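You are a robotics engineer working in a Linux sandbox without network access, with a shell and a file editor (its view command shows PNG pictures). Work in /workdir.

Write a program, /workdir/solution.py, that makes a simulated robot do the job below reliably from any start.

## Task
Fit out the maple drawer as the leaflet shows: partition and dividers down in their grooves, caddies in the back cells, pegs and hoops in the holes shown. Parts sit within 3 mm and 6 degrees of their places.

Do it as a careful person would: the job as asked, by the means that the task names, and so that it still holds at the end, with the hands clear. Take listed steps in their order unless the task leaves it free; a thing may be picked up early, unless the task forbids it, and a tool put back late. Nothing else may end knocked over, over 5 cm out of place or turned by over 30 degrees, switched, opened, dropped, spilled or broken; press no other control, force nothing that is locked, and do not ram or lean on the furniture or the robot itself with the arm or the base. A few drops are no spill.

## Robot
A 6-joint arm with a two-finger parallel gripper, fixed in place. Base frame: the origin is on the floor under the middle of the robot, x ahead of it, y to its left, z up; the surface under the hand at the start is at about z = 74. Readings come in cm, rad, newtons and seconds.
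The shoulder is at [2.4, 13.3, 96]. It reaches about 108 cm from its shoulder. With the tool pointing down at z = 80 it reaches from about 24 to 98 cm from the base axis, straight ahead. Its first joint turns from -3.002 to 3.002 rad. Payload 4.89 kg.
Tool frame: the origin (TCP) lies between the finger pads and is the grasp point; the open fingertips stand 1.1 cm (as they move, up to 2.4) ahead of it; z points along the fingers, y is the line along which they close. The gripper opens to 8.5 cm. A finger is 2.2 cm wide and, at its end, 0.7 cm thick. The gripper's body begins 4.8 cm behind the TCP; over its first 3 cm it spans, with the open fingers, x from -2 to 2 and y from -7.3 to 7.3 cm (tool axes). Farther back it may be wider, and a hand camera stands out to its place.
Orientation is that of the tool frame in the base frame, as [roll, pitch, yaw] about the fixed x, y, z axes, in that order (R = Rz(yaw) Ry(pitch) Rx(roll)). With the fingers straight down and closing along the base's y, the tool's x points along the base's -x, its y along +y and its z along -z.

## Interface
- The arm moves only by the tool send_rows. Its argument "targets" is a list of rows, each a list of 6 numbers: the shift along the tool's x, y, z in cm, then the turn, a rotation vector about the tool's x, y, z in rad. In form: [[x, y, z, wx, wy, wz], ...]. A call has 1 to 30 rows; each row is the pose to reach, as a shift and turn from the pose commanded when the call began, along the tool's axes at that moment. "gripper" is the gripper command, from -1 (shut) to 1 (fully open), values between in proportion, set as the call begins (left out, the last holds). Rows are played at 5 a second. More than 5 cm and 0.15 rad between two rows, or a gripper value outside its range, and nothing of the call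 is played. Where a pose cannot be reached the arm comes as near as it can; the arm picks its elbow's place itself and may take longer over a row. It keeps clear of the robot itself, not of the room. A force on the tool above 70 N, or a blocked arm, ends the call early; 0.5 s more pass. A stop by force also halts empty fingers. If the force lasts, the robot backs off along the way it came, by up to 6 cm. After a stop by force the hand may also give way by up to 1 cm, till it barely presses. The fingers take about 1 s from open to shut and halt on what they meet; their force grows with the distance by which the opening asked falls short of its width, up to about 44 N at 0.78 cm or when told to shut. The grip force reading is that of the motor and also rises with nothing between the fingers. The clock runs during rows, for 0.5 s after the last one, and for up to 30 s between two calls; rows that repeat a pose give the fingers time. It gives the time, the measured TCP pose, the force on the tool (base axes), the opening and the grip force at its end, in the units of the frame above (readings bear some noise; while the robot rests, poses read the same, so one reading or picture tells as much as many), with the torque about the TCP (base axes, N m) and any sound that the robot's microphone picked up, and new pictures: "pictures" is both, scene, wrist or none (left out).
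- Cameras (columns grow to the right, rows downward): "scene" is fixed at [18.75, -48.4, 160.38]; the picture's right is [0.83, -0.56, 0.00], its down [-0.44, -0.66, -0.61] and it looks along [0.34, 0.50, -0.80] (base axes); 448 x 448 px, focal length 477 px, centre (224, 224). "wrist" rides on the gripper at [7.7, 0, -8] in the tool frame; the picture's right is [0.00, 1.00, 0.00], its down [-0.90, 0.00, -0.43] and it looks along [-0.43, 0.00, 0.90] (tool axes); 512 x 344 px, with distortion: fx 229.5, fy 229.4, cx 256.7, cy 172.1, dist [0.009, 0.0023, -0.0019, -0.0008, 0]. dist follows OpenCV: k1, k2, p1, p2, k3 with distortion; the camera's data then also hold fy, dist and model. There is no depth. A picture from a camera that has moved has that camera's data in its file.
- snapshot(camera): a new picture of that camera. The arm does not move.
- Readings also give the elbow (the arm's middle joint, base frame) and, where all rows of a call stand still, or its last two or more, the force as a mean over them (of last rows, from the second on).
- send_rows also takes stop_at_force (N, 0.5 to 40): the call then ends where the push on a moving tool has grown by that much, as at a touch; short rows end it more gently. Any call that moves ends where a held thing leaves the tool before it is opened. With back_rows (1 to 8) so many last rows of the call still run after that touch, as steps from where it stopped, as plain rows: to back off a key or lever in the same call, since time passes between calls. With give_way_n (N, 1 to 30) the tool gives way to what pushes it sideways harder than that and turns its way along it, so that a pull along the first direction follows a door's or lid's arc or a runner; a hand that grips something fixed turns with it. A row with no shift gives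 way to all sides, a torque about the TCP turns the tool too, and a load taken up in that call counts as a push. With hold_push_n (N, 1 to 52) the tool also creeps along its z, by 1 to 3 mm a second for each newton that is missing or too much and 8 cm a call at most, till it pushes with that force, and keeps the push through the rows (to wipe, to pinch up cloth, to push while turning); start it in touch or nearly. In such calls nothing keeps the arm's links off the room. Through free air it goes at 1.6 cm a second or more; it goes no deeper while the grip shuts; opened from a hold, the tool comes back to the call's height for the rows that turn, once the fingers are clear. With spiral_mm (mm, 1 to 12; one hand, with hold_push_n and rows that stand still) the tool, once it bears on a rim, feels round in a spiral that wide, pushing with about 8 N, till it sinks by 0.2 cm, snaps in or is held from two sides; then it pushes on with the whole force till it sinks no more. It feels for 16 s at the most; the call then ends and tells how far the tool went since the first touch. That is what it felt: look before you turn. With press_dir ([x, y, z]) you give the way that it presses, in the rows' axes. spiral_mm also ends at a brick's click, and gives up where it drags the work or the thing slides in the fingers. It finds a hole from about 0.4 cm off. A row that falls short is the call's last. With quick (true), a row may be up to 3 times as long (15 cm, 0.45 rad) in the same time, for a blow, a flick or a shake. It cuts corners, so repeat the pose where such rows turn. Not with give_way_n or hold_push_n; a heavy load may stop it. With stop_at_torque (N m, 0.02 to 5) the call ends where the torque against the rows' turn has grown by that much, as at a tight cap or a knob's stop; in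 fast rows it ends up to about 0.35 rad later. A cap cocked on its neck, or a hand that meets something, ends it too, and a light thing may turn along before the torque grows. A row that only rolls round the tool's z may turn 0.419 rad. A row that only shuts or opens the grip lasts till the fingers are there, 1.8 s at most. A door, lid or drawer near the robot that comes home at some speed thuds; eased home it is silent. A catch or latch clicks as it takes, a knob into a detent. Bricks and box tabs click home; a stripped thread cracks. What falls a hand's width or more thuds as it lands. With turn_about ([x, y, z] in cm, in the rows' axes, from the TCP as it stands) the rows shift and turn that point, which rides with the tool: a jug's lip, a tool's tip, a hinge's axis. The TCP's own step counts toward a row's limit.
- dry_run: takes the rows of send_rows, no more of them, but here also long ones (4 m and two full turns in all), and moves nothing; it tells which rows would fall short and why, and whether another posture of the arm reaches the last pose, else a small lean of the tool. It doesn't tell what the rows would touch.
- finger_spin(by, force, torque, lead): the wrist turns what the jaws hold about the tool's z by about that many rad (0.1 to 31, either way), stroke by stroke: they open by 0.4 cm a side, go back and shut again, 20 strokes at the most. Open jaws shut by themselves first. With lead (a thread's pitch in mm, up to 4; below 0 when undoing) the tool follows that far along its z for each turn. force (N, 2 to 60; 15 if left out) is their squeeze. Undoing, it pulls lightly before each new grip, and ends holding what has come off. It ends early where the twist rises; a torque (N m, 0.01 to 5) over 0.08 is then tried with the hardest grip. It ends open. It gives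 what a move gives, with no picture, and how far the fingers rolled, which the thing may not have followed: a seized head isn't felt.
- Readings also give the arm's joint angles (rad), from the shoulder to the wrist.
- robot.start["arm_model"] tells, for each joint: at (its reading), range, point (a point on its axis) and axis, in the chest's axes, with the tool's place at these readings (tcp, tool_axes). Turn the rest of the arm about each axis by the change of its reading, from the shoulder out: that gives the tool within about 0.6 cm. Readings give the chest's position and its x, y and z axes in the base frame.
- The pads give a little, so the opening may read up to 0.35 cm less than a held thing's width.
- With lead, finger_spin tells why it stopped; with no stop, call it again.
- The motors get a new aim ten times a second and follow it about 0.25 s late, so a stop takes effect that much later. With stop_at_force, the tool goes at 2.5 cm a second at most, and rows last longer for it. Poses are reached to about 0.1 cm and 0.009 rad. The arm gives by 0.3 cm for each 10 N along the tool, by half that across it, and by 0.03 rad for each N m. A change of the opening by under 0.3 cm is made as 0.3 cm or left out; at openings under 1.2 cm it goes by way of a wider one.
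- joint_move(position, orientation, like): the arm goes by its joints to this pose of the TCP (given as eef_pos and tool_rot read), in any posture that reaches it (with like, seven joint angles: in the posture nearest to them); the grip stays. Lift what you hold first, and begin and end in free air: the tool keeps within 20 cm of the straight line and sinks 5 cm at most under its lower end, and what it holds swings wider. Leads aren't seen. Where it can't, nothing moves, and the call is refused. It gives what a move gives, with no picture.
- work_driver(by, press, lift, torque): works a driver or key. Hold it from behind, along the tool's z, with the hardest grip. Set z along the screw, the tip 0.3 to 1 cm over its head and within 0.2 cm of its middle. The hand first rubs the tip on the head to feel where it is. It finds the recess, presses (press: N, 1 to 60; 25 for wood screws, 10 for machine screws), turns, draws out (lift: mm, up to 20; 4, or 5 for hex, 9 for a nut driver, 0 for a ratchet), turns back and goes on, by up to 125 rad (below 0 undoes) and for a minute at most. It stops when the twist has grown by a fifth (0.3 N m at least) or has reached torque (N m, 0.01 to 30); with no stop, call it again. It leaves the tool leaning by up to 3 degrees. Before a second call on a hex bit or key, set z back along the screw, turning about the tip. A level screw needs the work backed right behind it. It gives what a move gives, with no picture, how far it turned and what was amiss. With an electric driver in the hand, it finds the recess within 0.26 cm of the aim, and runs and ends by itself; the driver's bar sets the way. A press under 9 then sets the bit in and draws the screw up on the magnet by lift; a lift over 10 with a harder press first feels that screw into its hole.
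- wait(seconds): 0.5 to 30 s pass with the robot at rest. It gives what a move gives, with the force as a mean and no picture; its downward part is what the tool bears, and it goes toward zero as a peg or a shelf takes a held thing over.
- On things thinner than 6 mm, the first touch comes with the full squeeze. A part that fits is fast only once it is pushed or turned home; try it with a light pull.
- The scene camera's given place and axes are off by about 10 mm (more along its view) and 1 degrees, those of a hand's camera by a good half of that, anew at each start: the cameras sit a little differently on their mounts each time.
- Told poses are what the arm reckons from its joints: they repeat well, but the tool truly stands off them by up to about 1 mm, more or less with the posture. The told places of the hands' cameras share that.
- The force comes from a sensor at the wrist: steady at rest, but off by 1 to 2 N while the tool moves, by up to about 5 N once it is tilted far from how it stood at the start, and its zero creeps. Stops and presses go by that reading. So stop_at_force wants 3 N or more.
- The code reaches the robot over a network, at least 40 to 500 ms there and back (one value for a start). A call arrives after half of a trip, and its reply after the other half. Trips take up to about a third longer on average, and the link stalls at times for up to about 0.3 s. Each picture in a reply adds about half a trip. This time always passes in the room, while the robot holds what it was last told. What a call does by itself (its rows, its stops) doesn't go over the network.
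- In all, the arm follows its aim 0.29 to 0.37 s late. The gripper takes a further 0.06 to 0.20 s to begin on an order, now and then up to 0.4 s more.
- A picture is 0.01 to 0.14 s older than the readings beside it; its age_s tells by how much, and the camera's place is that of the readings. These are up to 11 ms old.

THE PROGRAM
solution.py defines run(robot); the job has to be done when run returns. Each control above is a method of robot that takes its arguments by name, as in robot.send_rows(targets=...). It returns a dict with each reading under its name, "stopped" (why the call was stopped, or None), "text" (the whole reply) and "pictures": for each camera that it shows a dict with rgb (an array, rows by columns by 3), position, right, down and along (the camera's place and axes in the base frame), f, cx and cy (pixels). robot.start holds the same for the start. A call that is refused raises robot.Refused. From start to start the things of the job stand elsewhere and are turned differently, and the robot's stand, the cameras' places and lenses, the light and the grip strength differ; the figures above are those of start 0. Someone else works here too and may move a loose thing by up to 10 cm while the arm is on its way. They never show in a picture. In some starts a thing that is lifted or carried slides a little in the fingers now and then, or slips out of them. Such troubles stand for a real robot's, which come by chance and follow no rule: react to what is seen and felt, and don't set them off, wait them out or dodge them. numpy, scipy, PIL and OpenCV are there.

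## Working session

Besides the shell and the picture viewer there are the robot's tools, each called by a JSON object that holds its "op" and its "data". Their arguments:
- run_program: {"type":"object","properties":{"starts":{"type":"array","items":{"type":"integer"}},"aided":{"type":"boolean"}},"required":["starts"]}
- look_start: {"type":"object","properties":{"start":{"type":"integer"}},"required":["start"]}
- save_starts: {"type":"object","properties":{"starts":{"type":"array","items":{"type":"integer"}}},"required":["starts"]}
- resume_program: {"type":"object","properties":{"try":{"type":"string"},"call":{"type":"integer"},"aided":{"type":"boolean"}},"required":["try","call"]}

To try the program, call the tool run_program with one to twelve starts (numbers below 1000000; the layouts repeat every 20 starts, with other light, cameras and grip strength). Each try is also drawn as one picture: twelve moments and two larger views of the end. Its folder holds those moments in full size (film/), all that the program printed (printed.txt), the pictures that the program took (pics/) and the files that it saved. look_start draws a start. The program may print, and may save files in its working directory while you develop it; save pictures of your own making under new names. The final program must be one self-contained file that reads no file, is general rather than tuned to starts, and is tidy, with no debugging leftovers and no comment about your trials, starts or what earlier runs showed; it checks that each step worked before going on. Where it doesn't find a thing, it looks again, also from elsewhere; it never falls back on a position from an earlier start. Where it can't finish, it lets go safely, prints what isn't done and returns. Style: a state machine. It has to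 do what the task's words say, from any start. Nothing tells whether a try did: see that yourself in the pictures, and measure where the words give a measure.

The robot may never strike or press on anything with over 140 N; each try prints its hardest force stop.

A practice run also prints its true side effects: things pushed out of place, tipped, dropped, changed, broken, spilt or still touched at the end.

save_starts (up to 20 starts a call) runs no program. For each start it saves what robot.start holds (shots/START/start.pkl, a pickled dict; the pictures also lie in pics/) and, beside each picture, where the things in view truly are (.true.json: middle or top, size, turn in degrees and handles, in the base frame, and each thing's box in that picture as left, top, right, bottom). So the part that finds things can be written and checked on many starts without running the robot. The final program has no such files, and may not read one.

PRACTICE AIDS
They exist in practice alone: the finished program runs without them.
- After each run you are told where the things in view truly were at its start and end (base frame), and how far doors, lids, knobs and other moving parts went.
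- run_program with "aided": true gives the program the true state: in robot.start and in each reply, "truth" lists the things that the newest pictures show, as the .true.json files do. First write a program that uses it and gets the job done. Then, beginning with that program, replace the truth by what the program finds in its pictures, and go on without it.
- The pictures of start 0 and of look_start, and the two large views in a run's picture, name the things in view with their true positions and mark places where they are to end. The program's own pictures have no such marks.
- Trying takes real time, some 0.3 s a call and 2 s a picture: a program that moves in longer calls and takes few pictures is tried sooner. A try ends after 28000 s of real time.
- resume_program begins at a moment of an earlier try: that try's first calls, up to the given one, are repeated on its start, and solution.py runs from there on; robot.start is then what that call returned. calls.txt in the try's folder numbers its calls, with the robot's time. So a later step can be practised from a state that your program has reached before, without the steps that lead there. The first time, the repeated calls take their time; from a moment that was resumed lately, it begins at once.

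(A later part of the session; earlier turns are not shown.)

```bash
cd /workdir; cat src/a_base.py src/b_arm.py src/b2_shapes.py src/c_camera.py
```

```text
"""Fit out the maple drawer: partition, dividers, caddies, hoops and pegs.

Lengths are in cm, angles in rad, forces in N. The drawer's frame has its origin in the middle
of the hole grid on the pegboard's face, x from the front to the back and y toward the cells.
"""
import collections
import functools
import itertools

import cv2
import numpy as np
from scipy import ndimage
from scipy.optimize import least_squares
from scipy.spatial import Delaunay, cKDTree
from scipy.spatial.transform import Rotation

# ------------------------------------------------------------------------------ geometry

DOWN = np.diag([-1.0, 1.0, -1.0])
UP = np.array([0.0, 0.0, 1.0])
RANDOM = np.random.default_rng(1)


def turn(vector):
    return cv2.Rodrigues(np.array(vector, float))[0]


def turn_vector(matrix):
    return Rotation.from_matrix(matrix).as_rotvec()


def spin(yaw):
    return turn([0, 0, yaw])


def wrap(yaw):
    return (yaw + np.pi) % (2 * np.pi) - np.pi


def norm(vector):
    return np.linalg.norm(vector, axis=-1)


def unit(vector):
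    return vector / np.maximum(norm(vector), 1e-9)[..., None]


def cross(a, b):
    return np.array([a[1] * b[2] - a[2] * b[1], a[2] * b[0] - a[0] * b[2], a[0] * b[1] - a[1] * b[0]])


def angle(a, b):
    return np.arctan2(norm(cross(a, b)), a @ b)


class Frame:
    """A rigid pose. `a @ b` chains two poses and `a(points)` maps points out of the frame."""

    def __init__(self, p=(0, 0, 0), R=np.eye(3)):
        self.p, self.R = np.array(p, float), np.array(R, float)

    def __call__(self, points):
        return np.asarray(points, float) @ self.R.T + self.p

    def __matmul__(self, other):
        return Frame(self(other.p), self.R @ other.R)

    def inverse(self):
        return Frame(-self.p @ self.R, self.R.T)

    def local(self, points):
        return (np.asarray(points, float) - self.p) @ self.R

    def shifted(self, shift):
        return Frame(self.p + shift, self.R)

    def raised(self, rise):
        return self.shifted(rise * UP)

    def at_height(self, z):
        return self.raised(z - self.p[2])

    def backed(self, way):
        return self.shifted(-way * self.R[:, 2])

    def nudged(self, step):
        """This pose after a shift and a turn (six numbers) along its own axes."""
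        return self @ Frame(step[:3], turn(step[3:]))

    def step_to(self, other):
        return np.r_[self.local(other.p), turn_vector(self.R.T @ other.R)]

    @property
    def yaw(self):
        return np.arctan2(self.R[1, 0], self.R[0, 0])


def level(x, y, z, yaw=0.0):
    return Frame([x, y, z], spin(yaw))


def hand_axes(yaw=0.0, pitch=0.0, roll=0.0):
    """Tool axes; at zero the fingers point down, with the camera on the side of the robot."""
    return spin(yaw) @ turn([0, pitch, 0]) @ turn([roll, 0, 0]) @ DOWN


# ------------------------------------------------------------------------------ the arm

JAW_WIDTHS = [0.0, 0.84, 1.71, 3.04, 4.25, 6.45, 8.53]
JAW_ORDERS = [-1.0, -0.8, -0.6, -0.3, 0.0, 0.5, 1.0]
CAMERA_ON_TOOL = np.array([7.7, 0.0, -8.0])
WRIST_TO_TCP, WRIST_LINK, SIDE_OFFSET, ARM_SPAN = 24.2, 10.0, 13.4, 81.6
ROLL_LIMIT = 2.95


def tip_reach(width):
    """How far the fingertips stand ahead of the TCP at this opening."""
    return 2.4 - 1.3 * (width / 8.5) ** 2.2


def tool_pose(reply):
    return Frame(reply["eef_pos"], Rotation.from_euler("xyz", reply["tool_rot"]).as_matrix())


class Arm:
    """Moves the tool through poses given in the base frame."""

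    def __init__(self, robot):
        self.robot = robot
        self.shoulder = np.add(robot.start["chest position"], robot.start["arm_model"]["point"][0])
        self.read(robot.start)
        self.aim = self.pose

    def read(self, reply):
        self.reply = reply
        self.pose = tool_pose(reply)
        self.force = np.array(reply.get("mean force", reply["wrist_force"]), float)
        self.width = reply["width"]
        self.stopped = bool(reply["stopped"]) or any("out of reach" in key for key in reply)

    def links(self, pose):
        """The wrist's middle, and the directions of its short link and of its offset to the side."""
        wrist = pose.p - WRIST_TO_TCP * pose.R[:, 2]
        x, y, _ = wrist - self.shoulder
        heading = np.arctan2(y, x) - np.arcsin(SIDE_OFFSET / max(np.hypot(x, y), 14.0))
        side = np.array([-np.sin(heading), np.cos(heading), 0.0])
        return wrist, unit(cross(side, pose.R[:, 2])), side

    def wrist_points(self, pose):
        wrist, link, side = self.links(pose)
        return wrist + np.cumsum([0 * link, WRIST_LINK * link, -SIDE_OFFSET * side], 0)

    def posture(self, pose):
        """The first joint's angle, the last joint's angle and the reach to spare at a pose."""
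        wrist, link, side = self.links(pose)
        roll = np.arctan2(cross(link, pose.R[:, 0]) @ pose.R[:, 2], link @ pose.R[:, 0])
        span = norm(wrist + WRIST_LINK * link - SIDE_OFFSET * side - self.shoulder)
        return np.arctan2(-side[0], side[1]), roll, min(ARM_SPAN - span, span - 20.0)

    def reaches(self, pose, spare=0.7):
        _, roll, reach = self.posture(pose)
        return reach > spare and abs(roll) < ROLL_LIMIT

    def drawn_in(self, pose):
        """The pose, moved toward the shoulder as far as it takes to reach it."""
        inward = unit((self.shoulder - pose.p) * [1, 1, 0])
        poses = (pose.shifted(inward * way) for way in range(30))
        return next((other for other in poses if self.posture(other)[2] > 0.7), pose)

    def split(self, pose):
        """A pose as position, lean and a yaw counted the way the last joint can turn."""
        lean = unit(cross(-UP, pose.R[:, 2])) * angle(-UP, pose.R[:, 2])
        yaw = Frame(R=turn(-lean) @ pose.R @ DOWN).yaw
        heading, roll, _ = self.posture(pose)
        return np.r_[pose.p, lean, heading - roll + wrap(yaw - heading + roll)]

    def between(self, start, end, stride, swing):
        a, b = self.split(start), self.split(end)
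        count = max(norm(b[:3] - a[:3]) / stride, (norm(b[3:6] - a[3:6]) + abs(b[6] - a[6])) / swing)
        count = max(1, int(np.ceil(count)))
        steps = [a + (b - a) * (k + 1) / count for k in range(count)]
        return [Frame(s[:3], turn(s[3:6]) @ spin(s[6]) @ DOWN) for s in steps]

    def play(self, poses, **options):
        """Send one call. Rows count from the robot's own aim, which is followed by where the tool comes to rest."""
        rows = [[float(value) for value in self.aim.step_to(pose)] for pose in poses]
        self.read(self.robot.send_rows(targets=rows, **options))
        self.aim = self.pose if self.stopped or "hold_push_n" in options else poses[-1]
        if rows[-2:-1] == rows[-1:]:
            self.aim = self.aim.nudged(0.3 * self.aim.step_to(self.pose))
        return not self.stopped

    def move(self, *waypoints, stride=4.5, swing=0.13, rest=1, width=None, **options):
        """Go through the waypoints on straight lines; False if the arm was stopped on the way."""
        poses, start = [], self.aim
        for waypoint in waypoints:
            poses += self.between(start, waypoint, stride, swing)
            start = waypoint
        poses += [start] * rest
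        if width is not None:
            options["gripper"] = float(np.interp(width, JAW_WIDTHS, JAW_ORDERS))
        while poses:
            count = 1
            while count < min(30, len(poses)) and norm(self.aim.step_to(poses[count])[3:]) < 2.0:
                count += 1
            batch, poses = poses[:count], poses[count:]
            if not self.play(batch, **options):
                return False
        return True

    def feel(self, pose, force=5.0):
        """Go slowly toward a pose; False if something was touched first."""
        return self.move(pose, stride=0.5, stop_at_force=force)

    def jaws(self, width):
        return self.move(rest=3, width=width)

    def turned_as(self, pose, tolerances):
        return bool((np.abs(turn_vector(pose.R @ self.pose.R.T)) < tolerances).all())

    def settle(self, pose, tolerances):
        """Go to a pose till the tool's turn is right. The motors ignore tiny turns, so it swings in anew each time."""
        self.move(pose, stride=2.5, rest=2)
        for _ in range(3):
            if not self.stopped and not self.turned_as(pose, tolerances):
                self.move(pose @ Frame(R=turn(RANDOM.normal(size=3) * 0.012)), pose, rest=2)
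        return not self.stopped

# ------------------------------------------------------------------------------ shapes

def across(axis):
    """Two unit vectors at right angles to an axis and to each other."""
    first = unit(cross(axis, np.eye(3)[np.argmin(np.abs(axis))]))
    return first, cross(axis, first)


def spaced(start, end, gap, inset=0.0):
    """Points along a line, at most `gap` apart, that keep `inset` away from its ends."""
    start, end = np.array(start, float), np.array(end, float)
    length = norm(end - start)
    inset = min(inset, 0.3 * length)
    count = int(np.ceil((length - 2 * inset) / gap)) + 1
    return start + np.linspace(inset, length - inset, max(count, 2))[:, None] * unit(end - start)


def scattered(points, count):
    """The indices of so many points that lie far apart."""
    chosen, gaps = [], norm(points - points.mean(0))
    for _ in range(count):
        chosen.append(gaps.argmax())
        gaps = np.minimum(gaps, norm(points - points[chosen[-1]]))
    return chosen


class Solid:
    """A union of convex pieces, each the common part of six slabs (normal, offset, half width)."""

    def __init__(self, slabs=np.zeros((0, 6, 5))):
        self.slabs = np.asarray(slabs, np.float32)

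    def __add__(self, other):
        return Solid(np.concatenate([self.slabs, other.slabs]))

    def placed(self, pose):
        normals = self.slabs[..., :3] @ pose.R.T
        return Solid(np.dstack([normals, self.slabs[..., 3] + normals @ pose.p, self.slabs[..., 4]]))

    def heights(self, points):
        flat = np.reshape(points, (-1, 3)).astype(np.float32)
        normals = self.slabs[..., :3].transpose(1, 0, 2)
        return normals @ flat.T - self.slabs[..., 3].T[..., None]

    def gaps(self, points):
        """A lower bound of each piece's distance to each point; negative inside."""
        return (np.abs(self.heights(points)) - self.slabs[..., 4].T[..., None]).max(0)

    def distance(self, points):
        return self.gaps(points).min(0, initial=99.0)

    def near(self, point, radius):
        return Solid(self.slabs[self.gaps(point)[:, 0] < radius])

    def first_hit(self, eye, points):
        """How far along the line from the eye to each point the solid is met; 1 is at the point."""
        start, hits = self.heights(eye), []
        for batch in np.array_split(points, 1 + len(points) * len(self.slabs) // 40000):
            slope = self.heights(batch) - start
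            slope[np.abs(slope) < 1e-6] = 1e-6
            middle, half = -start / slope, (self.slabs[..., 4].T[..., None] - 0.03) / np.abs(slope)
            enter, leave = (middle - half).max(0), (middle + half).min(0)
            hits.append(np.where((enter < leave) & (enter > 0.03), enter, 9.0).min(0, initial=9.0))
        return np.concatenate(hits)


class Shape:
    """Boxes (low corner, high corner[, pose]) and rods (end, end, radius) that make one body."""

    def __init__(self, boxes=(), rods=(), gap=0.45, core=0.2):
        self.core = core
        slabs, edges, skin, self.rods, self.corners = [], [], [], [], []
        for low, high, *pose in boxes:
            pose = pose[0] if pose else Frame()
            middle, half = pose(np.add(low, high) / 2), np.abs(np.subtract(high, low)) / 2
            slabs.append([[*n, n @ middle, h] for n, h in zip(pose.R.T, half)] * 2)
            self.corners.append(pose(list(itertools.product(*zip(low, high)))))
            for axis, signs in itertools.product(range(3), itertools.product((-1, 1), repeat=2)):
                along, first, second = np.roll(pose.R.T, -axis, 0)
                length, *sides = np.roll(half, -axis)
                first, second = first * signs[0], second * signs[1]
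                corner = middle + first * sides[0] + second * sides[1]
                ends = corner - along * length, corner + along * length
                edges += [[point, along, first, second] for point in spaced(*ends, gap, 0.15)]
            ticks = [np.linspace(a, b, 2 + int(abs(b - a) / 1.3)) for a, b in zip(low, high)]
            grid = np.stack(np.meshgrid(*ticks), -1).reshape(-1, 3)
            skin += list(pose(grid[((grid == low) | (grid == high)).any(1)]))
        for start, end, radius in rods:
            start, end = np.array(start, float), np.array(end, float)
            axis, middle = unit(end - start), (start + end) / 2
            first, second = across(axis)
            spokes = [first * np.cos(a) + second * np.sin(a) for a in np.arange(20) * np.pi / 10]
            slabs.append([[*axis, axis @ middle, norm(end - start) / 2]]
                         + [[*n, n @ middle, 0.97 * radius] for n in spokes[:10:2]])
            for centre, out in ((start, -axis), (end, axis)):
                edges += [[centre + radius * n, cross(axis, n), n, out] for n in spokes if radius > 0.5]
            skin += [p + radius * n for p in spaced(start, end, max(1.0, radius))
                     for n in spokes[::2 if radius > 0.5 else 5]]
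            self.rods.append((spaced(start, end, gap, 0.2), axis, radius))
        self.solid = Solid(slabs)
        point, along, first, second = np.array(edges).transpose(1, 0, 2)
        sharp = ((self.solid.distance(point + 0.06 * (first - second)) > 0)
                 & (self.solid.distance(point + 0.06 * (second - first)) > 0))
        self.edges = point[sharp], along[sharp]
        self.skin = np.array(skin)
        self.middle, self.size = (self.skin.min(0) + self.skin.max(0)) / 2, np.ptp(self.skin, axis=0)

    def turned(self, axes):
        """The pose that turns the shape about its middle."""
        return Frame(self.middle - axes @ self.middle, axes)

    def probes(self):
        """A few points deeper in the shape than its core, and a few on its edges and wires with their directions."""
        random = np.random.default_rng(0)
        cloud = self.middle + self.size * random.uniform(-0.5, 0.5, (6000, 3))
        wires = [(line, np.tile(axis, (len(line), 1))) for line, axis, radius in self.rods if radius < 0.5]
        points, directions = map(np.concatenate, zip(self.edges, *wires))
        chosen = scattered(points, 40)
        inner = cloud[self.solid.distance(cloud) < -self.core]
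        return inner[scattered(inner, 20)], points[chosen], directions[chosen]

    def outline(self, eye):
        """Points on the edges and contours seen from the eye, and their directions."""
        points, directions = [self.edges[0]], [self.edges[1]]
        for line, axis, radius in self.rods:
            ray = cross(axis, cross(eye - line[0], axis))
            lean = min(radius / max(norm(ray), 1e-6), 1.0)
            for side in (-1, 1):
                points.append(line + radius * (side * np.sqrt(1 - lean ** 2) * cross(axis, unit(ray))
                                               + lean * unit(ray)))
                directions.append(np.tile(axis, (len(line), 1)))
        points, directions = np.concatenate(points), np.concatenate(directions)
        seen = self.solid.first_hit(eye, points) >= 1
        return points[seen], directions[seen]


def blocks(xs, ys, zs):
    """Boxes for all combinations of the spans (from, to, from, to, ...) along the three axes."""
    spans = [list(zip(cuts[::2], cuts[1::2])) for cuts in (xs, ys, zs)]
    return [tuple(zip(*box)) for box in itertools.product(*spans)]


def mirrored(*cuts):
    return [-cut for cut in cuts[::-1]] + list(cuts)


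def strut(start, end, half_x, half_width):
    """A box between two points (y, z) of the tool's closing plane."""
    (y0, z0), (y1, z1) = start, end
    pose = Frame([0, y0, z0], turn([np.arctan2(z1 - z0, y1 - y0), 0, 0]))
    return (-half_x, -0.3, -half_width), (half_x, np.hypot(y1 - y0, z1 - z0) + 0.3, half_width), pose


@functools.lru_cache(None)
def hand_shape(width):
    """The gripper, the camera and the wrist in the tool frame."""
    tip, half = tip_reach(width), width / 2
    boxes = [((7.0, -1.8, -12.0), (10.4, 1.8, -8.0)), ((3.0, -0.9, -13.5), (8.0, 0.9, -10.0)),
             ((-5.9, -2.0, -12.0), (-3.0, 2.0, -7.4)), ((-2.0, -3.7, -8.0), (2.0, 3.7, -4.8))]
    for side in (-1, 1):
        joint, knuckle = (side * (half + 2.5), tip - 5.1), (side * (5.5 + 0.085 * width), -6.3 - 0.28 * width)
        boxes += [((-1.1, side * half, tip - 3.8), (1.1, side * (half + 0.72), tip)),
                  strut((side * (half + 0.7), tip - 2.7), joint, 1.1, 0.55), strut(joint, knuckle, 1.4, 0.65),
                  strut((side * (half + 0.8), tip - 4.4), (side * 1.3, -7.7), 2.0, 0.7)]
    return Shape(boxes, [((0, 0, -7.3), (0, 0, -19), 4.0), ((0, 0, -19), (0, 0, -29), 5.0)], gap=9.0)


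# Each part's frame has its origin in the middle of its top or handle, z up.
PARTITION = Shape(blocks(mirrored(13), (-0.59, 0.2), (-6, 0)) + blocks(mirrored(3.93, 4.87, 13), (0.2, 0.59), (-6, 0)))
LONG_DIVIDER = Shape(blocks(mirrored(13), mirrored(0.4), (-5.6, -2.8))
                     + blocks(mirrored(3.93, 4.87, 13), mirrored(0.4), (-2.8, 0)))
CROSS_DIVIDER = Shape(blocks(mirrored(9.8), mirrored(0.4), (-2.8, 0))
                      + blocks(mirrored(2.73, 3.67, 9.8), mirrored(0.4), (-5.6, -2.8)))
CADDY = Shape(blocks(mirrored(2.63), mirrored(3.38, 3.63), (-7.4, -3.6))
              + blocks(mirrored(2.38, 2.63), mirrored(3.63), (-7.4, -3.6))
              + blocks(mirrored(2.63), mirrored(3.63), (-7.4, -7.1))
              + blocks(mirrored(2.35), mirrored(0.2), (-7.2, -1.75))
              + blocks(mirrored(1.7), mirrored(0.53), (-1.75, -0.05)), gap=0.35, core=0.06)
HOOP = Shape(rods=[((-2.2, 0, 0), (2.2, 0, 0), 0.73)] + [
    ((s * a[0], 0, a[1]), (s * b[0], 0, b[1]), radius) for s in (-1, 1) for a, b, radius in (
        ((2.2, 0), (5.2, 0), 0.3), ((5.2, 0), (6.08, -0.37), 0.3), ((6.08, -0.37), (6.45, -1.25), 0.3),
        ((6.45, -1.25), (6.45, -6.97), 0.3), ((6.45, -6.97), (6.45, -7.22), 0.76),
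        ((6.45, -7.22), (6.45, -8.12), 0.3))], gap=0.35, core=0.35)
PEG = Shape(rods=[((0, 0, -0.42), (0, 0, -6.56), 0.98), ((0, 0, -6.56), (0, 0, -7.5), 0.3)], gap=0.3, core=0.35)

DRAWER = Shape(blocks(mirrored(13.21), (-8.96, 29.75), (-2.2, -1)) + blocks(mirrored(12.51), (-8.96, 8.98), (-1, 0))
               + blocks(mirrored(14.01), (-10.45, -8.96, 29.75, 30.54), (-2.2, 5.08))
               + blocks(mirrored(13.21, 14.01), (-8.96, 29.75), (-2.2, 5.08))
               + blocks(mirrored(12.51, 13.21), (-8.96, 9.01, 10.28, 16.06, 16.94, 22.46, 23.34, 29.07), (-1, 5.08))
               + blocks(mirrored(3.96, 4.83, 13.21), (29.07, 29.75), (-1, 5.08))
               + blocks((-15.82, -14.01), (-11.39, 31.49), (-2.2, 6.22)), gap=0.8)
HOLES = np.array([(4.0 * (row - 2.5), 4.3 * (column - 1.5), 0) for row in range(6) for column in range(4)])
RACK = Shape(blocks(mirrored(8.5), mirrored(10.4), (0, 0.8))
             + blocks(mirrored(6.1, 7.9), mirrored(0.57, 3.63, 4.77, 7.83, 8.97, 10.4), (0.8, 2.3)), gap=0.8)
HOOP_BOARD = Shape(blocks(mirrored(9.8), mirrored(9.8), (0, 1.5)), gap=0.8)
LEAFLET = Shape([((0, -21, 0), (0.2, 21, 30.3), Frame(R=turn([0, np.pi / 6, 0])))], gap=1.5, core=0.04)

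# ------------------------------------------------------------------------------ pictures

class Lens:
    """What is learnt about the hand camera: how it sits off its told pose, and how it sees maple."""

    def __init__(self):
        self.mount, self.maple = np.zeros(6), np.zeros(3, np.float32)


class View:
    """One picture of the hand camera."""

    def __init__(self, reply, lens):
        data = reply["pictures"]["wrist"]
        self.rgb = np.asarray(data["rgb"])
        self.lens = lens
        self.width = reply["width"]
        self.tool = tool_pose(reply)
        left, _, right = np.linalg.svd(np.array([data["right"], data["down"], data["along"]]).T)
        self.told = Frame(data["position"], left @ right)
        self.focal = np.array([data["f"], data.get("fy", data["f"])])
        self.centre = np.array([data["cx"], data["cy"]])
        self.dist = np.array(data.get("dist", np.zeros(5)), float)
        self.size = np.array(self.rgb.shape[1::-1])

    @property
    def camera(self):
        return self.told.nudged(self.lens.mount)

    def distort(self, xy):
        k1, k2, p1, p2, k3 = self.dist
        x, y = xy[..., 0], xy[..., 1]
        r2 = np.minimum(x * x + y * y, 4.0)
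        scale = 1 + r2 * (k1 + r2 * (k2 + r2 * k3))
        return np.stack([x * scale + 2 * p1 * x * y + p2 * (r2 + 2 * x * x),
                         y * scale + 2 * p2 * x * y + p1 * (r2 + 2 * y * y)], -1)

    def project(self, points):
        local = self.camera.local(points)
        return self.distort(local[..., :2] / np.maximum(local[..., 2:], 0.1)) * self.focal + self.centre

    def rays(self, pixels):
        """The directions of these pixels, scaled to a depth of one."""
        xy = seen = (np.asarray(pixels, float) - self.centre) / self.focal
        for _ in range(3):
            xy = xy + seen - self.distort(xy)
        return np.concatenate([xy, np.ones_like(xy[..., :1])], -1) @ self.camera.R.T

    def on_plane(self, pixels, z):
        rays, eye = self.rays(pixels), self.camera.p
        return eye + rays * (z - eye[2]) / np.minimum(rays[..., 2:], -1e-3)

    def free(self):
        """Which pixels are not taken up by the fingers."""
        mask = np.ones(self.rgb.shape[:2], np.uint8)
        for corners in hand_shape(round(self.width, 1)).corners[4:]:
            hull = cv2.convexHull(np.round(self.project(self.tool(corners))).astype(np.int32))
            cv2.fillConvexPoly(mask, hull, 0)
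        mask[[0, -1]] = mask[:, [0, -1]] = 0
        return cv2.erode(mask, np.ones((5, 5), np.uint8))

    def shows(self, pixels):
        return sample(self.free, pixels) > 0

    def slopes(self):
        """Per pixel: the colours' slopes to the right and downward, and the brightness around it."""
        smooth = cv2.GaussianBlur(self.rgb.astype(np.float32), (0, 0), 0.7)
        brightness = cv2.GaussianBlur(smooth.mean(2), (0, 0), 2.0) + 25
        return np.dstack([cv2.Sobel(smooth, -1, 1, 0) / 8, cv2.Sobel(smooth, -1, 0, 1) / 8, brightness])

    def spots(self):
        return dark_spots(self.rgb)

    def colours(self):
        """Per pixel, as logarithms: red over green, blue over green, and brightness."""
        red, green, blue = cv2.split(np.log(cv2.GaussianBlur(self.rgb.astype(np.float32), (0, 0), 1.0) + 6))
        return np.dstack([red - green, blue - green, (red + green + blue) / 3])

    def grain(self):
        return float(np.percentile(norm(self.slopes[::3, ::3, :3]), 35))


def sample(image, pixels):
    """Values of an image at fractional pixels of any array shape."""
    flat = pixels.reshape(-1, 2).astype(np.float32)
    padded = np.concatenate([flat, np.zeros((-len(flat) % 1024, 2), np.float32)]).reshape(-1, 1024, 2)
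    if not len(flat):
        return np.zeros(pixels.shape[:-1] + image.shape[2:], image.dtype)
    values = cv2.remap(image, padded, None, cv2.INTER_LINEAR, borderMode=cv2.BORDER_REPLICATE)
    return values.reshape((-1,) + image.shape[2:])[:len(flat)].reshape(pixels.shape[:-1] + image.shape[2:])


def dark_spots(rgb):
    """The centres of small dark spots on a lighter ground."""
    grey = rgb.astype(np.float32).mean(2)
    disc = cv2.getStructuringElement(cv2.MORPH_ELLIPSE, (21, 21))
    depth = 1 - grey / np.maximum(cv2.morphologyEx(cv2.GaussianBlur(grey, (0, 0), 1.0), cv2.MORPH_CLOSE, disc), 1)
    labels, _ = ndimage.label(depth > 0.25)
    spots = []
    for rows, columns in ndimage.find_objects(labels):
        top, bottom, left, right = rows.start - 2, rows.stop + 2, columns.start - 2, columns.stop + 2
        if min(top, left) < 0 or bottom > grey.shape[0] or right > grey.shape[1] or max(bottom - top, right - left) > 26:
            continue
        patch = depth[top:bottom, left:right]
        weight = np.clip((patch - 0.15) / max(0.7 * patch.max() - 0.15, 0.05), 0, 1)
        if max(weight[0].max(), weight[-1].max(), weight[:, 0].max(), weight[:, -1].max()) > 0.3:
            continue
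        ys, xs = np.mgrid[top:bottom, left:right]
        spots.append([np.average(xs, weights=weight), np.average(ys, weights=weight)])
    return np.array(spots).reshape(-1, 2)
```

```bash
cd /workdir; cat src/d_fit.py src/e_drawer.py src/f_search.py
```

```text
def edge_strength(view, slopes, nx, ny):
    """How fast the colour changes along a normal, and how much that looks like an edge across it."""
    crossing = norm(slopes[..., :3] * nx + slopes[..., 3:6] * ny)
    running = norm(slopes[..., :3] * ny - slopes[..., 3:6] * nx)
    return crossing, np.maximum(crossing - 1.5 * running - view.grain, 0) / slopes[..., 6]


def edge_profile(view, pixels, normals, reach):
    """The edge strength at half-pixel steps along each point's normal."""
    steps = np.arange(-reach, reach + 0.1, 0.5)
    slopes = sample(view.slopes, pixels[:, None] + steps[:, None] * normals[:, None])
    return steps, *edge_strength(view, slopes, normals[:, :1, None], normals[:, 1:, None])


def seen_outline(view, shape, pose, screen):
    """The outline points that the view shows, in the shape's frame, with their pixels and normals."""
    eye = view.camera.p
    points, directions = shape.outline(pose.local(eye))
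    world = pose(points)
    pixels = view.project(world)
    along = view.project(pose(points + 0.05 * directions)) - pixels
    keep = view.shows(pixels) & (view.camera.local(world)[:, 2] > 3)
    keep &= norm(along) > 0.012 * view.focal[0] / norm(world - eye)
    keep[keep] = screen.first_hit(eye, world[keep]) >= 1
    return points[keep], pixels[keep], unit(along[keep])[:, ::-1] * [1, -1]


def edge_hits(views, shape, pose, screen, flatness=0.0):
    """For each outline point, from 0 to 1: how well it lies on an edge. With a flatness, only where it runs across."""
    hits = []
    for view in views:
        _, pixels, normals = seen_outline(view, shape, pose, screen)
        flat = np.abs(normals[:, 1]) >= flatness
        steps, crossing, strength = edge_profile(view, pixels[flat], normals[flat], 2.0)
        peak = crossing.argmax(1)
        hits += list(np.minimum(strength[np.arange(len(peak)), peak] / 0.04, 1) * (np.abs(steps[peak]) < 1.2))
    return np.array(hits)


def edge_support(views, shape, pose, screen=Solid()):
    """The share of a shape's outline that lies on edges of the pictures."""
    hits = edge_hits(views, shape, pose, screen)
    return hits.sum() / max(len(hits), 25)


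def fit_edges(views, shape, pose, spread, reaches=(6, 3, 2), screen=Solid(), expected=None):
    """Move a shape till its outline lies on the pictures' edges.

    `spread` is how far it is likely to be from the expected pose, along and about its own axes.
    """
    expected, spread = expected or pose, np.maximum(spread, 1e-4)
    for reach in reaches:
        slopes, offsets, weights = [np.zeros((0, 6))], [[]], [[]]
        for view in views:
            points, pixels, normals = seen_outline(view, shape, pose, screen)
            steps, crossing, strength = edge_profile(view, pixels, normals, reach + 0.5)
            before, here, after = crossing[:, :-2], crossing[:, 1:-1], crossing[:, 2:]
            merit = np.sqrt(strength[:, 1:-1]) * ((here > before) & (here >= after))
            merit *= np.exp(-0.7 * (steps[1:-1] / reach) ** 2)
            best = np.arange(len(points)), merit.argmax(1)
            fraction = (before - after)[best] / np.minimum((before - 2 * here + after)[best], -1e-6)
            offsets.append(steps[1:-1][best[1]] + 0.25 * np.clip(fraction, -1, 1))
            weights.append(np.minimum(merit[best] ** 2 / 0.06, 1))
            slopes.append(np.stack([((view.project(pose.nudged(step)(points)) - pixels) * normals).sum(1) / 1e-3
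                                    for step in 1e-3 * np.eye(6)], 1))
        slopes, offsets, weights = map(np.concatenate, (slopes, offsets, weights))
        step, pull = np.zeros(6), pose.step_to(expected)
        for scale in np.geomspace(reach, max(0.5, reach / 4), 6):
            trust = weights / (1 + ((offsets - slopes @ step) / scale) ** 2) ** 2
            step = np.linalg.solve((slopes.T * trust) @ slopes + np.diag(spread ** -2),
                                   (slopes.T * trust) @ offsets + pull / spread ** 2)
        pose = pose.nudged(step)
    return pose



# ------------------------------------------------------------------------------ finding the drawer

TABLE_Z, PEGBOARD_Z = 74.0, 76.22
Match = collections.namedtuple("Match", "view holes pixels")


def match_holes(view, drawer, gate):
    """The holes that have a dark spot within the gate, and the pixels of those spots."""
    gaps, nearest = cKDTree(view.on_plane(view.spots, PEGBOARD_Z)).query(drawer(HOLES))
    return Match(view, HOLES[gaps < gate], view.spots[nearest[gaps < gate]])


def fit_holes(matches, drawer, lens=None):
    """Fit the drawer to its holes, and with a lens the camera's mount too."""
    start = np.r_[drawer.p[:2], drawer.yaw, lens.mount if lens else []]

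    def misfit(x):
        if lens:
            lens.mount = x[3:].copy()
        pose = level(x[0], x[1], PEGBOARD_Z, x[2])
        errors = [(view.project(pose(holes)) - pixels).ravel() for view, holes, pixels in matches]
        return np.concatenate(errors + [0.2 * (x - start)])

    best = least_squares(misfit, start, loss="soft_l1", f_scale=0.3).x
    misfit(best)
    return level(best[0], best[1], PEGBOARD_Z, best[2])


def grid_guesses(view, most=10):
    """Ways to lay the hole grid over a picture's dark spots, the best first, each as pose and match."""
    spots = view.on_plane(view.spots, PEGBOARD_Z)
    tree, guesses, distinct = cKDTree(spots), [], []
    for first, second in tree.query_pairs(4.6):
        step = spots[second] - spots[first]
        yaw = np.arctan2(step[1], step[0])
        grid = HOLES @ spin(yaw).T * max(norm(step), 3.4) / 4.0
        for origin, gaps, nearest in zip(spots[first] - grid, *tree.query((spots[first] - grid)[:, None] + grid)):
            if np.sum(gaps < 0.7) >= 6:
                guesses.append((level(*origin, yaw), Match(view, HOLES[gaps < 0.7], view.spots[nearest[gaps < 0.7]])))
    for pose, match in sorted(guesses, key=lambda guess: -len(guess[1].holes)):
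        if len(distinct) < most and all(norm(other.p - pose.p) > 2 for other, _ in distinct):
            distinct.append((fit_holes([match], pose), match))
    return distinct


def whole_grids(views):
    """The guesses with so many holes that the grid fits in one place only."""
    return [(pose, match) for view in views for pose, match in grid_guesses(view, 1) if len(match.holes) > 20]


def best_drawer(views, guesses, screen=Solid()):
    """Among the guesses, each either way round, the one whose rim the pictures show; or None."""
    guesses = [guess @ level(0, 0, 0, yaw) for guess in guesses for yaw in (0, np.pi)]
    support = [edge_support(views, DRAWER, guess, screen) for guess in guesses]
    return guesses[np.argmax(support)] if max(support, default=0) > 0.5 else None


def calibrate(views, lens):
    """Learn the lens from several views of the empty pegboard. Gives the drawer's pose, or None."""
    grids = whole_grids(views)
    if len(grids) < 3:
        return None
    drawer = grids[-1][0]
    matches = [match._replace(holes=match.holes * np.sign(pose.R[:, 0] @ drawer.R[:, 0])) for pose, match in grids]
    for gate in (0.8, 0.4, 0.4):
        drawer = fit_holes(matches, drawer, lens)
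        matches = [match_holes(view, drawer, gate) for view in views]
    between = drawer(HOLES[HOLES[:, 0] < 9] + [2, 0, 0])
    lens.maple = np.median([sample(match.view.colours, match.view.project(between)) for _, match in grids], (0, 1))
    return best_drawer(views, [drawer])


# ------------------------------------------------------------------------------ finding things

TABLE_COLOUR = (-0.27, 0.08, -0.45), (0.05, 0.045, 0.3)
QUARTER_TURNS = [turn(np.pi / 2 * np.array(steps)) for steps in
                 ((0, 0, 0), (1, 0, 0), (-1, 0, 0), (0, 1, 0), (0, -1, 0), (2, 0, 0))]
HALF_TURNS = [np.eye(3)] + [turn(np.pi * axis) for axis in np.eye(3)[::-1]]


class Clues:
    """What one picture holds beyond the known things: how far it sees, and where its other edges are."""

    def __init__(self, view, things):
        self.view, self.camera = view, view.camera
        screen, eye = sum((shape.solid.placed(pose) for shape, pose in things), Solid()), view.camera.p
        pixels = np.stack(np.meshgrid(*[np.arange(1.5, side, 4) for side in view.size]), -1)
        depth = 100 * screen.first_hit(eye, eye + 100 * view.rays(pixels).reshape(-1, 3))
        self.depth = cv2.resize(depth.reshape(pixels.shape[:2]), view.size, interpolation=cv2.INTER_NEAREST) * view.free
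        known = np.zeros_like(view.free)
        for shape, pose in things:
            _, pixels, normals = seen_outline(view, shape, pose, screen)
            for step in range(-4, 5):
                known[self.cells(pixels + step * normals[:, ::-1] * [1, -1])] = 1
        fresh = view.free > cv2.dilate(known, np.ones((3, 3), np.uint8))
        self.edge_gaps = np.array([self.gaps_to_edges(slant, fresh) for slant in np.arange(8) * np.pi / 8])

    def cells(self, pixels):
        columns, rows = np.moveaxis(np.clip(pixels + 0.5, 0, self.view.size - 1).astype(np.int32), -1, 0)
        return rows, columns

    def gaps_to_edges(self, slant, fresh):
        """Each pixel's distance, in quarter pixels, to an edge that runs at this angle."""
        normal = np.float32([-np.sin(slant), np.cos(slant)])
        crossing, strength = edge_strength(self.view, self.view.slopes, *normal)
        sides = [cv2.warpAffine(crossing, np.c_[np.eye(2), side * normal], self.view.size) for side in (-1, 1)]
        strength = strength * fresh * (crossing >= np.maximum(*sides))
        gaps = [cv2.distanceTransform(np.uint8(strength < least), cv2.DIST_L2, 3) + extra
                for least, extra in ((0.03, 0), (0.012, 1))]
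        return np.uint8(np.minimum(4 * np.minimum(*gaps), 255))

    def locate(self, points):
        """The pixels of points, their depths, and whether they would be seen."""
        local = (points - np.float32(self.camera.p)) @ np.float32(self.camera.R)
        depth = np.maximum(local[..., 2], 1)
        pixels = self.view.distort(local[..., :2] / depth[..., None]) * np.float32(self.view.focal)
        cells = self.cells(pixels + np.float32(self.view.centre))
        return local, cells, (depth > 3) & (depth < self.depth[cells] + 0.3)

    def colour_votes(self, likeness, points):
        _, cells, seen = self.locate(points)
        return likeness[cells] * seen

    def edge_votes(self, points, directions, slack):
        local, cells, seen = self.locate(points)
        way = directions @ np.float32(self.camera.R)
        way = way[..., :2] * local[..., 2:] - local[..., :2] * way[..., 2:]
        sector = np.int32(np.arctan2(way[..., 1], way[..., 0]) * (8 / np.pi) + 8.5) % 8
        reach = 4 * (1.2 + slack * self.view.focal[0] / np.maximum(local[..., 2], 3))
        return (np.maximum(1 - self.edge_gaps[(sector, *cells)] / reach, 0) - 0.3) * seen


def likeness(view, colour):
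    """Per pixel, from -1 to 1: how like it is to a colour, given as mean and spread beside maple."""
    mean, spread = np.float32(colour)
    return np.clip(1.3 - (((view.colours - view.lens.maple - mean) / spread) ** 2).sum(2) / 5, -1, 1)


class Search:
    """Looks for things of one kind in several pictures, by scoring and improving many guessed poses."""

    def __init__(self, clues, kind, fallen=False):
        self.clues, self.kind, self.shape, self.fallen = clues, kind, kind.shape, fallen
        self.likeness = [np.float16(likeness(clue.view, kind.colour)) for clue in clues]
        self.news = [np.where((clue.depth < 100) & (like > 0), 0.5 * like, like) for clue, like in zip(clues, self.likeness)]
        inner, edge, self.directions = map(np.float32, self.shape.probes)
        self.inner, self.edge = inner - np.float32(self.shape.middle), edge - np.float32(self.shape.middle)

    def scores(self, middles, axes, slack):
        total = np.zeros(len(middles))
        for batch in np.array_split(np.arange(len(middles)), 1 + len(middles) // 3000):
            back, place = np.float32(axes[batch]).transpose(0, 2, 1), np.float32(middles[batch, None])
            inner, edge, directions = self.inner @ back + place, self.edge @ back + place, self.directions @ back
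            for clue, colour in zip(self.clues, self.news):
                votes = clue.colour_votes(colour, inner)
                near = votes.any(1)
                total[batch[near]] += (votes[near].mean(1, dtype=float)
                                       + 2 * clue.edge_votes(edge[near], directions[near], slack).mean(1))
        return total

    def colour_share(self, pose):
        """From -1 to 1: how well the pictures have the shape's colour where it would be."""
        inner = np.float32(pose(self.shape.probes[0]))
        votes = np.float64([clue.colour_votes(colour, inner) for clue, colour in zip(self.clues, self.likeness)])
        return votes.sum() / max(np.count_nonzero(votes), 1)

    def guesses(self, cloud, count):
        """Poses that put the shape on those points of the cloud where the pictures agree on its colour."""
        votes = sum(clue.colour_votes(colour, cloud) for clue, colour in zip(self.clues, self.news))
        chance = np.clip(np.float64(votes) - 0.5, 1e-3, 2) ** 2
        seeds = cloud[RANDOM.choice(len(cloud), count, p=chance / chance.sum())]
        stances = np.array(QUARTER_TURNS if self.fallen else [axes for axes, _ in self.kind.stances])
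        stance = RANDOM.integers(len(stances), size=count)
        tilts = RANDOM.normal(size=(count, 3)) * RANDOM.choice([0.03, 0.2, 0.6], (count, 1)) * self.fallen
        axes = (Rotation.from_rotvec(RANDOM.uniform(-np.pi, np.pi, (count, 1)) * UP)
                * Rotation.from_rotvec(tilts)).as_matrix() @ stances[stance]
        middles = seeds - np.einsum("nij,nj->ni", axes, RANDOM.choice(self.inner, count))
        if not self.fallen:
            middles[:, 2] = np.array([TABLE_Z + rise - ((self.shape.skin - self.shape.middle) @ turned[2]).min()
                                      for turned, rise in self.kind.stances])[stance]
        return middles, axes

    def improved(self, middles, axes, slack, brood=12):
        """Each pose, or the best of some slightly different ones."""
        steps = RANDOM.normal(size=(len(middles), brood, 6)) * slack * (np.arange(brood) / brood)[:, None]
        steps[..., 3:] /= (norm(self.shape.size * (1 - np.eye(3))) / 3 if self.fallen else max(self.shape.size) / 3)
        steps *= 1 if self.fallen else [1, 1, 0, 0, 0, 1]
        turns = Rotation.from_rotvec(steps[..., 3:].reshape(-1, 3)).as_matrix().reshape(-1, brood, 3, 3)
        middles, axes = middles[:, None] + steps[..., :3], axes[:, None] @ turns if self.fallen else turns @ axes[:, None]
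        scores = self.scores(middles.reshape(-1, 3), axes.reshape(-1, 3, 3), slack).reshape(-1, brood)
        best = np.arange(len(scores)), scores.argmax(1)
        return middles[best], axes[best], scores[best]

    def distinct(self, middles, axes, scores, count):
        """The best poses that differ from each other."""
        spans, kept = axes.transpose(0, 2, 1) * self.shape.size[:, None] / 2, []
        for index in np.argsort(-scores)[:20 * count]:
            swings = np.minimum(norm(spans[kept] - spans[index]), norm(spans[kept] + spans[index])).max(1)
            if len(kept) < count and np.maximum(norm(middles[kept] - middles[index]), swings).min(initial=99) > 1.4:
                kept.append(index)
        return middles[kept], axes[kept]

    def candidates(self, cloud):
        middles, axes = self.guesses(np.float32(cloud), 30000 if self.fallen else 14000)
        middles, axes = self.distinct(middles, axes, self.scores(middles, axes, 1.3), 200)
        for slack, count in ((1.3, 150), (1.0, 100), (0.7, 60), (0.5, 30), (0.3, 20), (0.2, 12)):
            for _ in range(4 if self.fallen else 2):
                middles, axes, scores = self.improved(middles, axes, slack)
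            middles, axes = self.distinct(middles, axes, scores, count)
        return [Frame(middle - turned @ self.shape.middle, turned) for middle, turned in zip(middles, axes)]


def table_outline(views):
    """The convex outline of the green table top."""
    cloud = np.stack(np.meshgrid(np.arange(0.0, 140), np.arange(-90.0, 90), [TABLE_Z]), -1)[:, :, 0]
    votes = 0
    for view in views:
        pixels = view.project(cloud)
        votes = votes + sample(likeness(view, TABLE_COLOUR), pixels) * view.shows(pixels)
    return Delaunay(cloud[ndimage.binary_opening(votes > 0.7, np.ones((4, 4)))][::7, :2])
```

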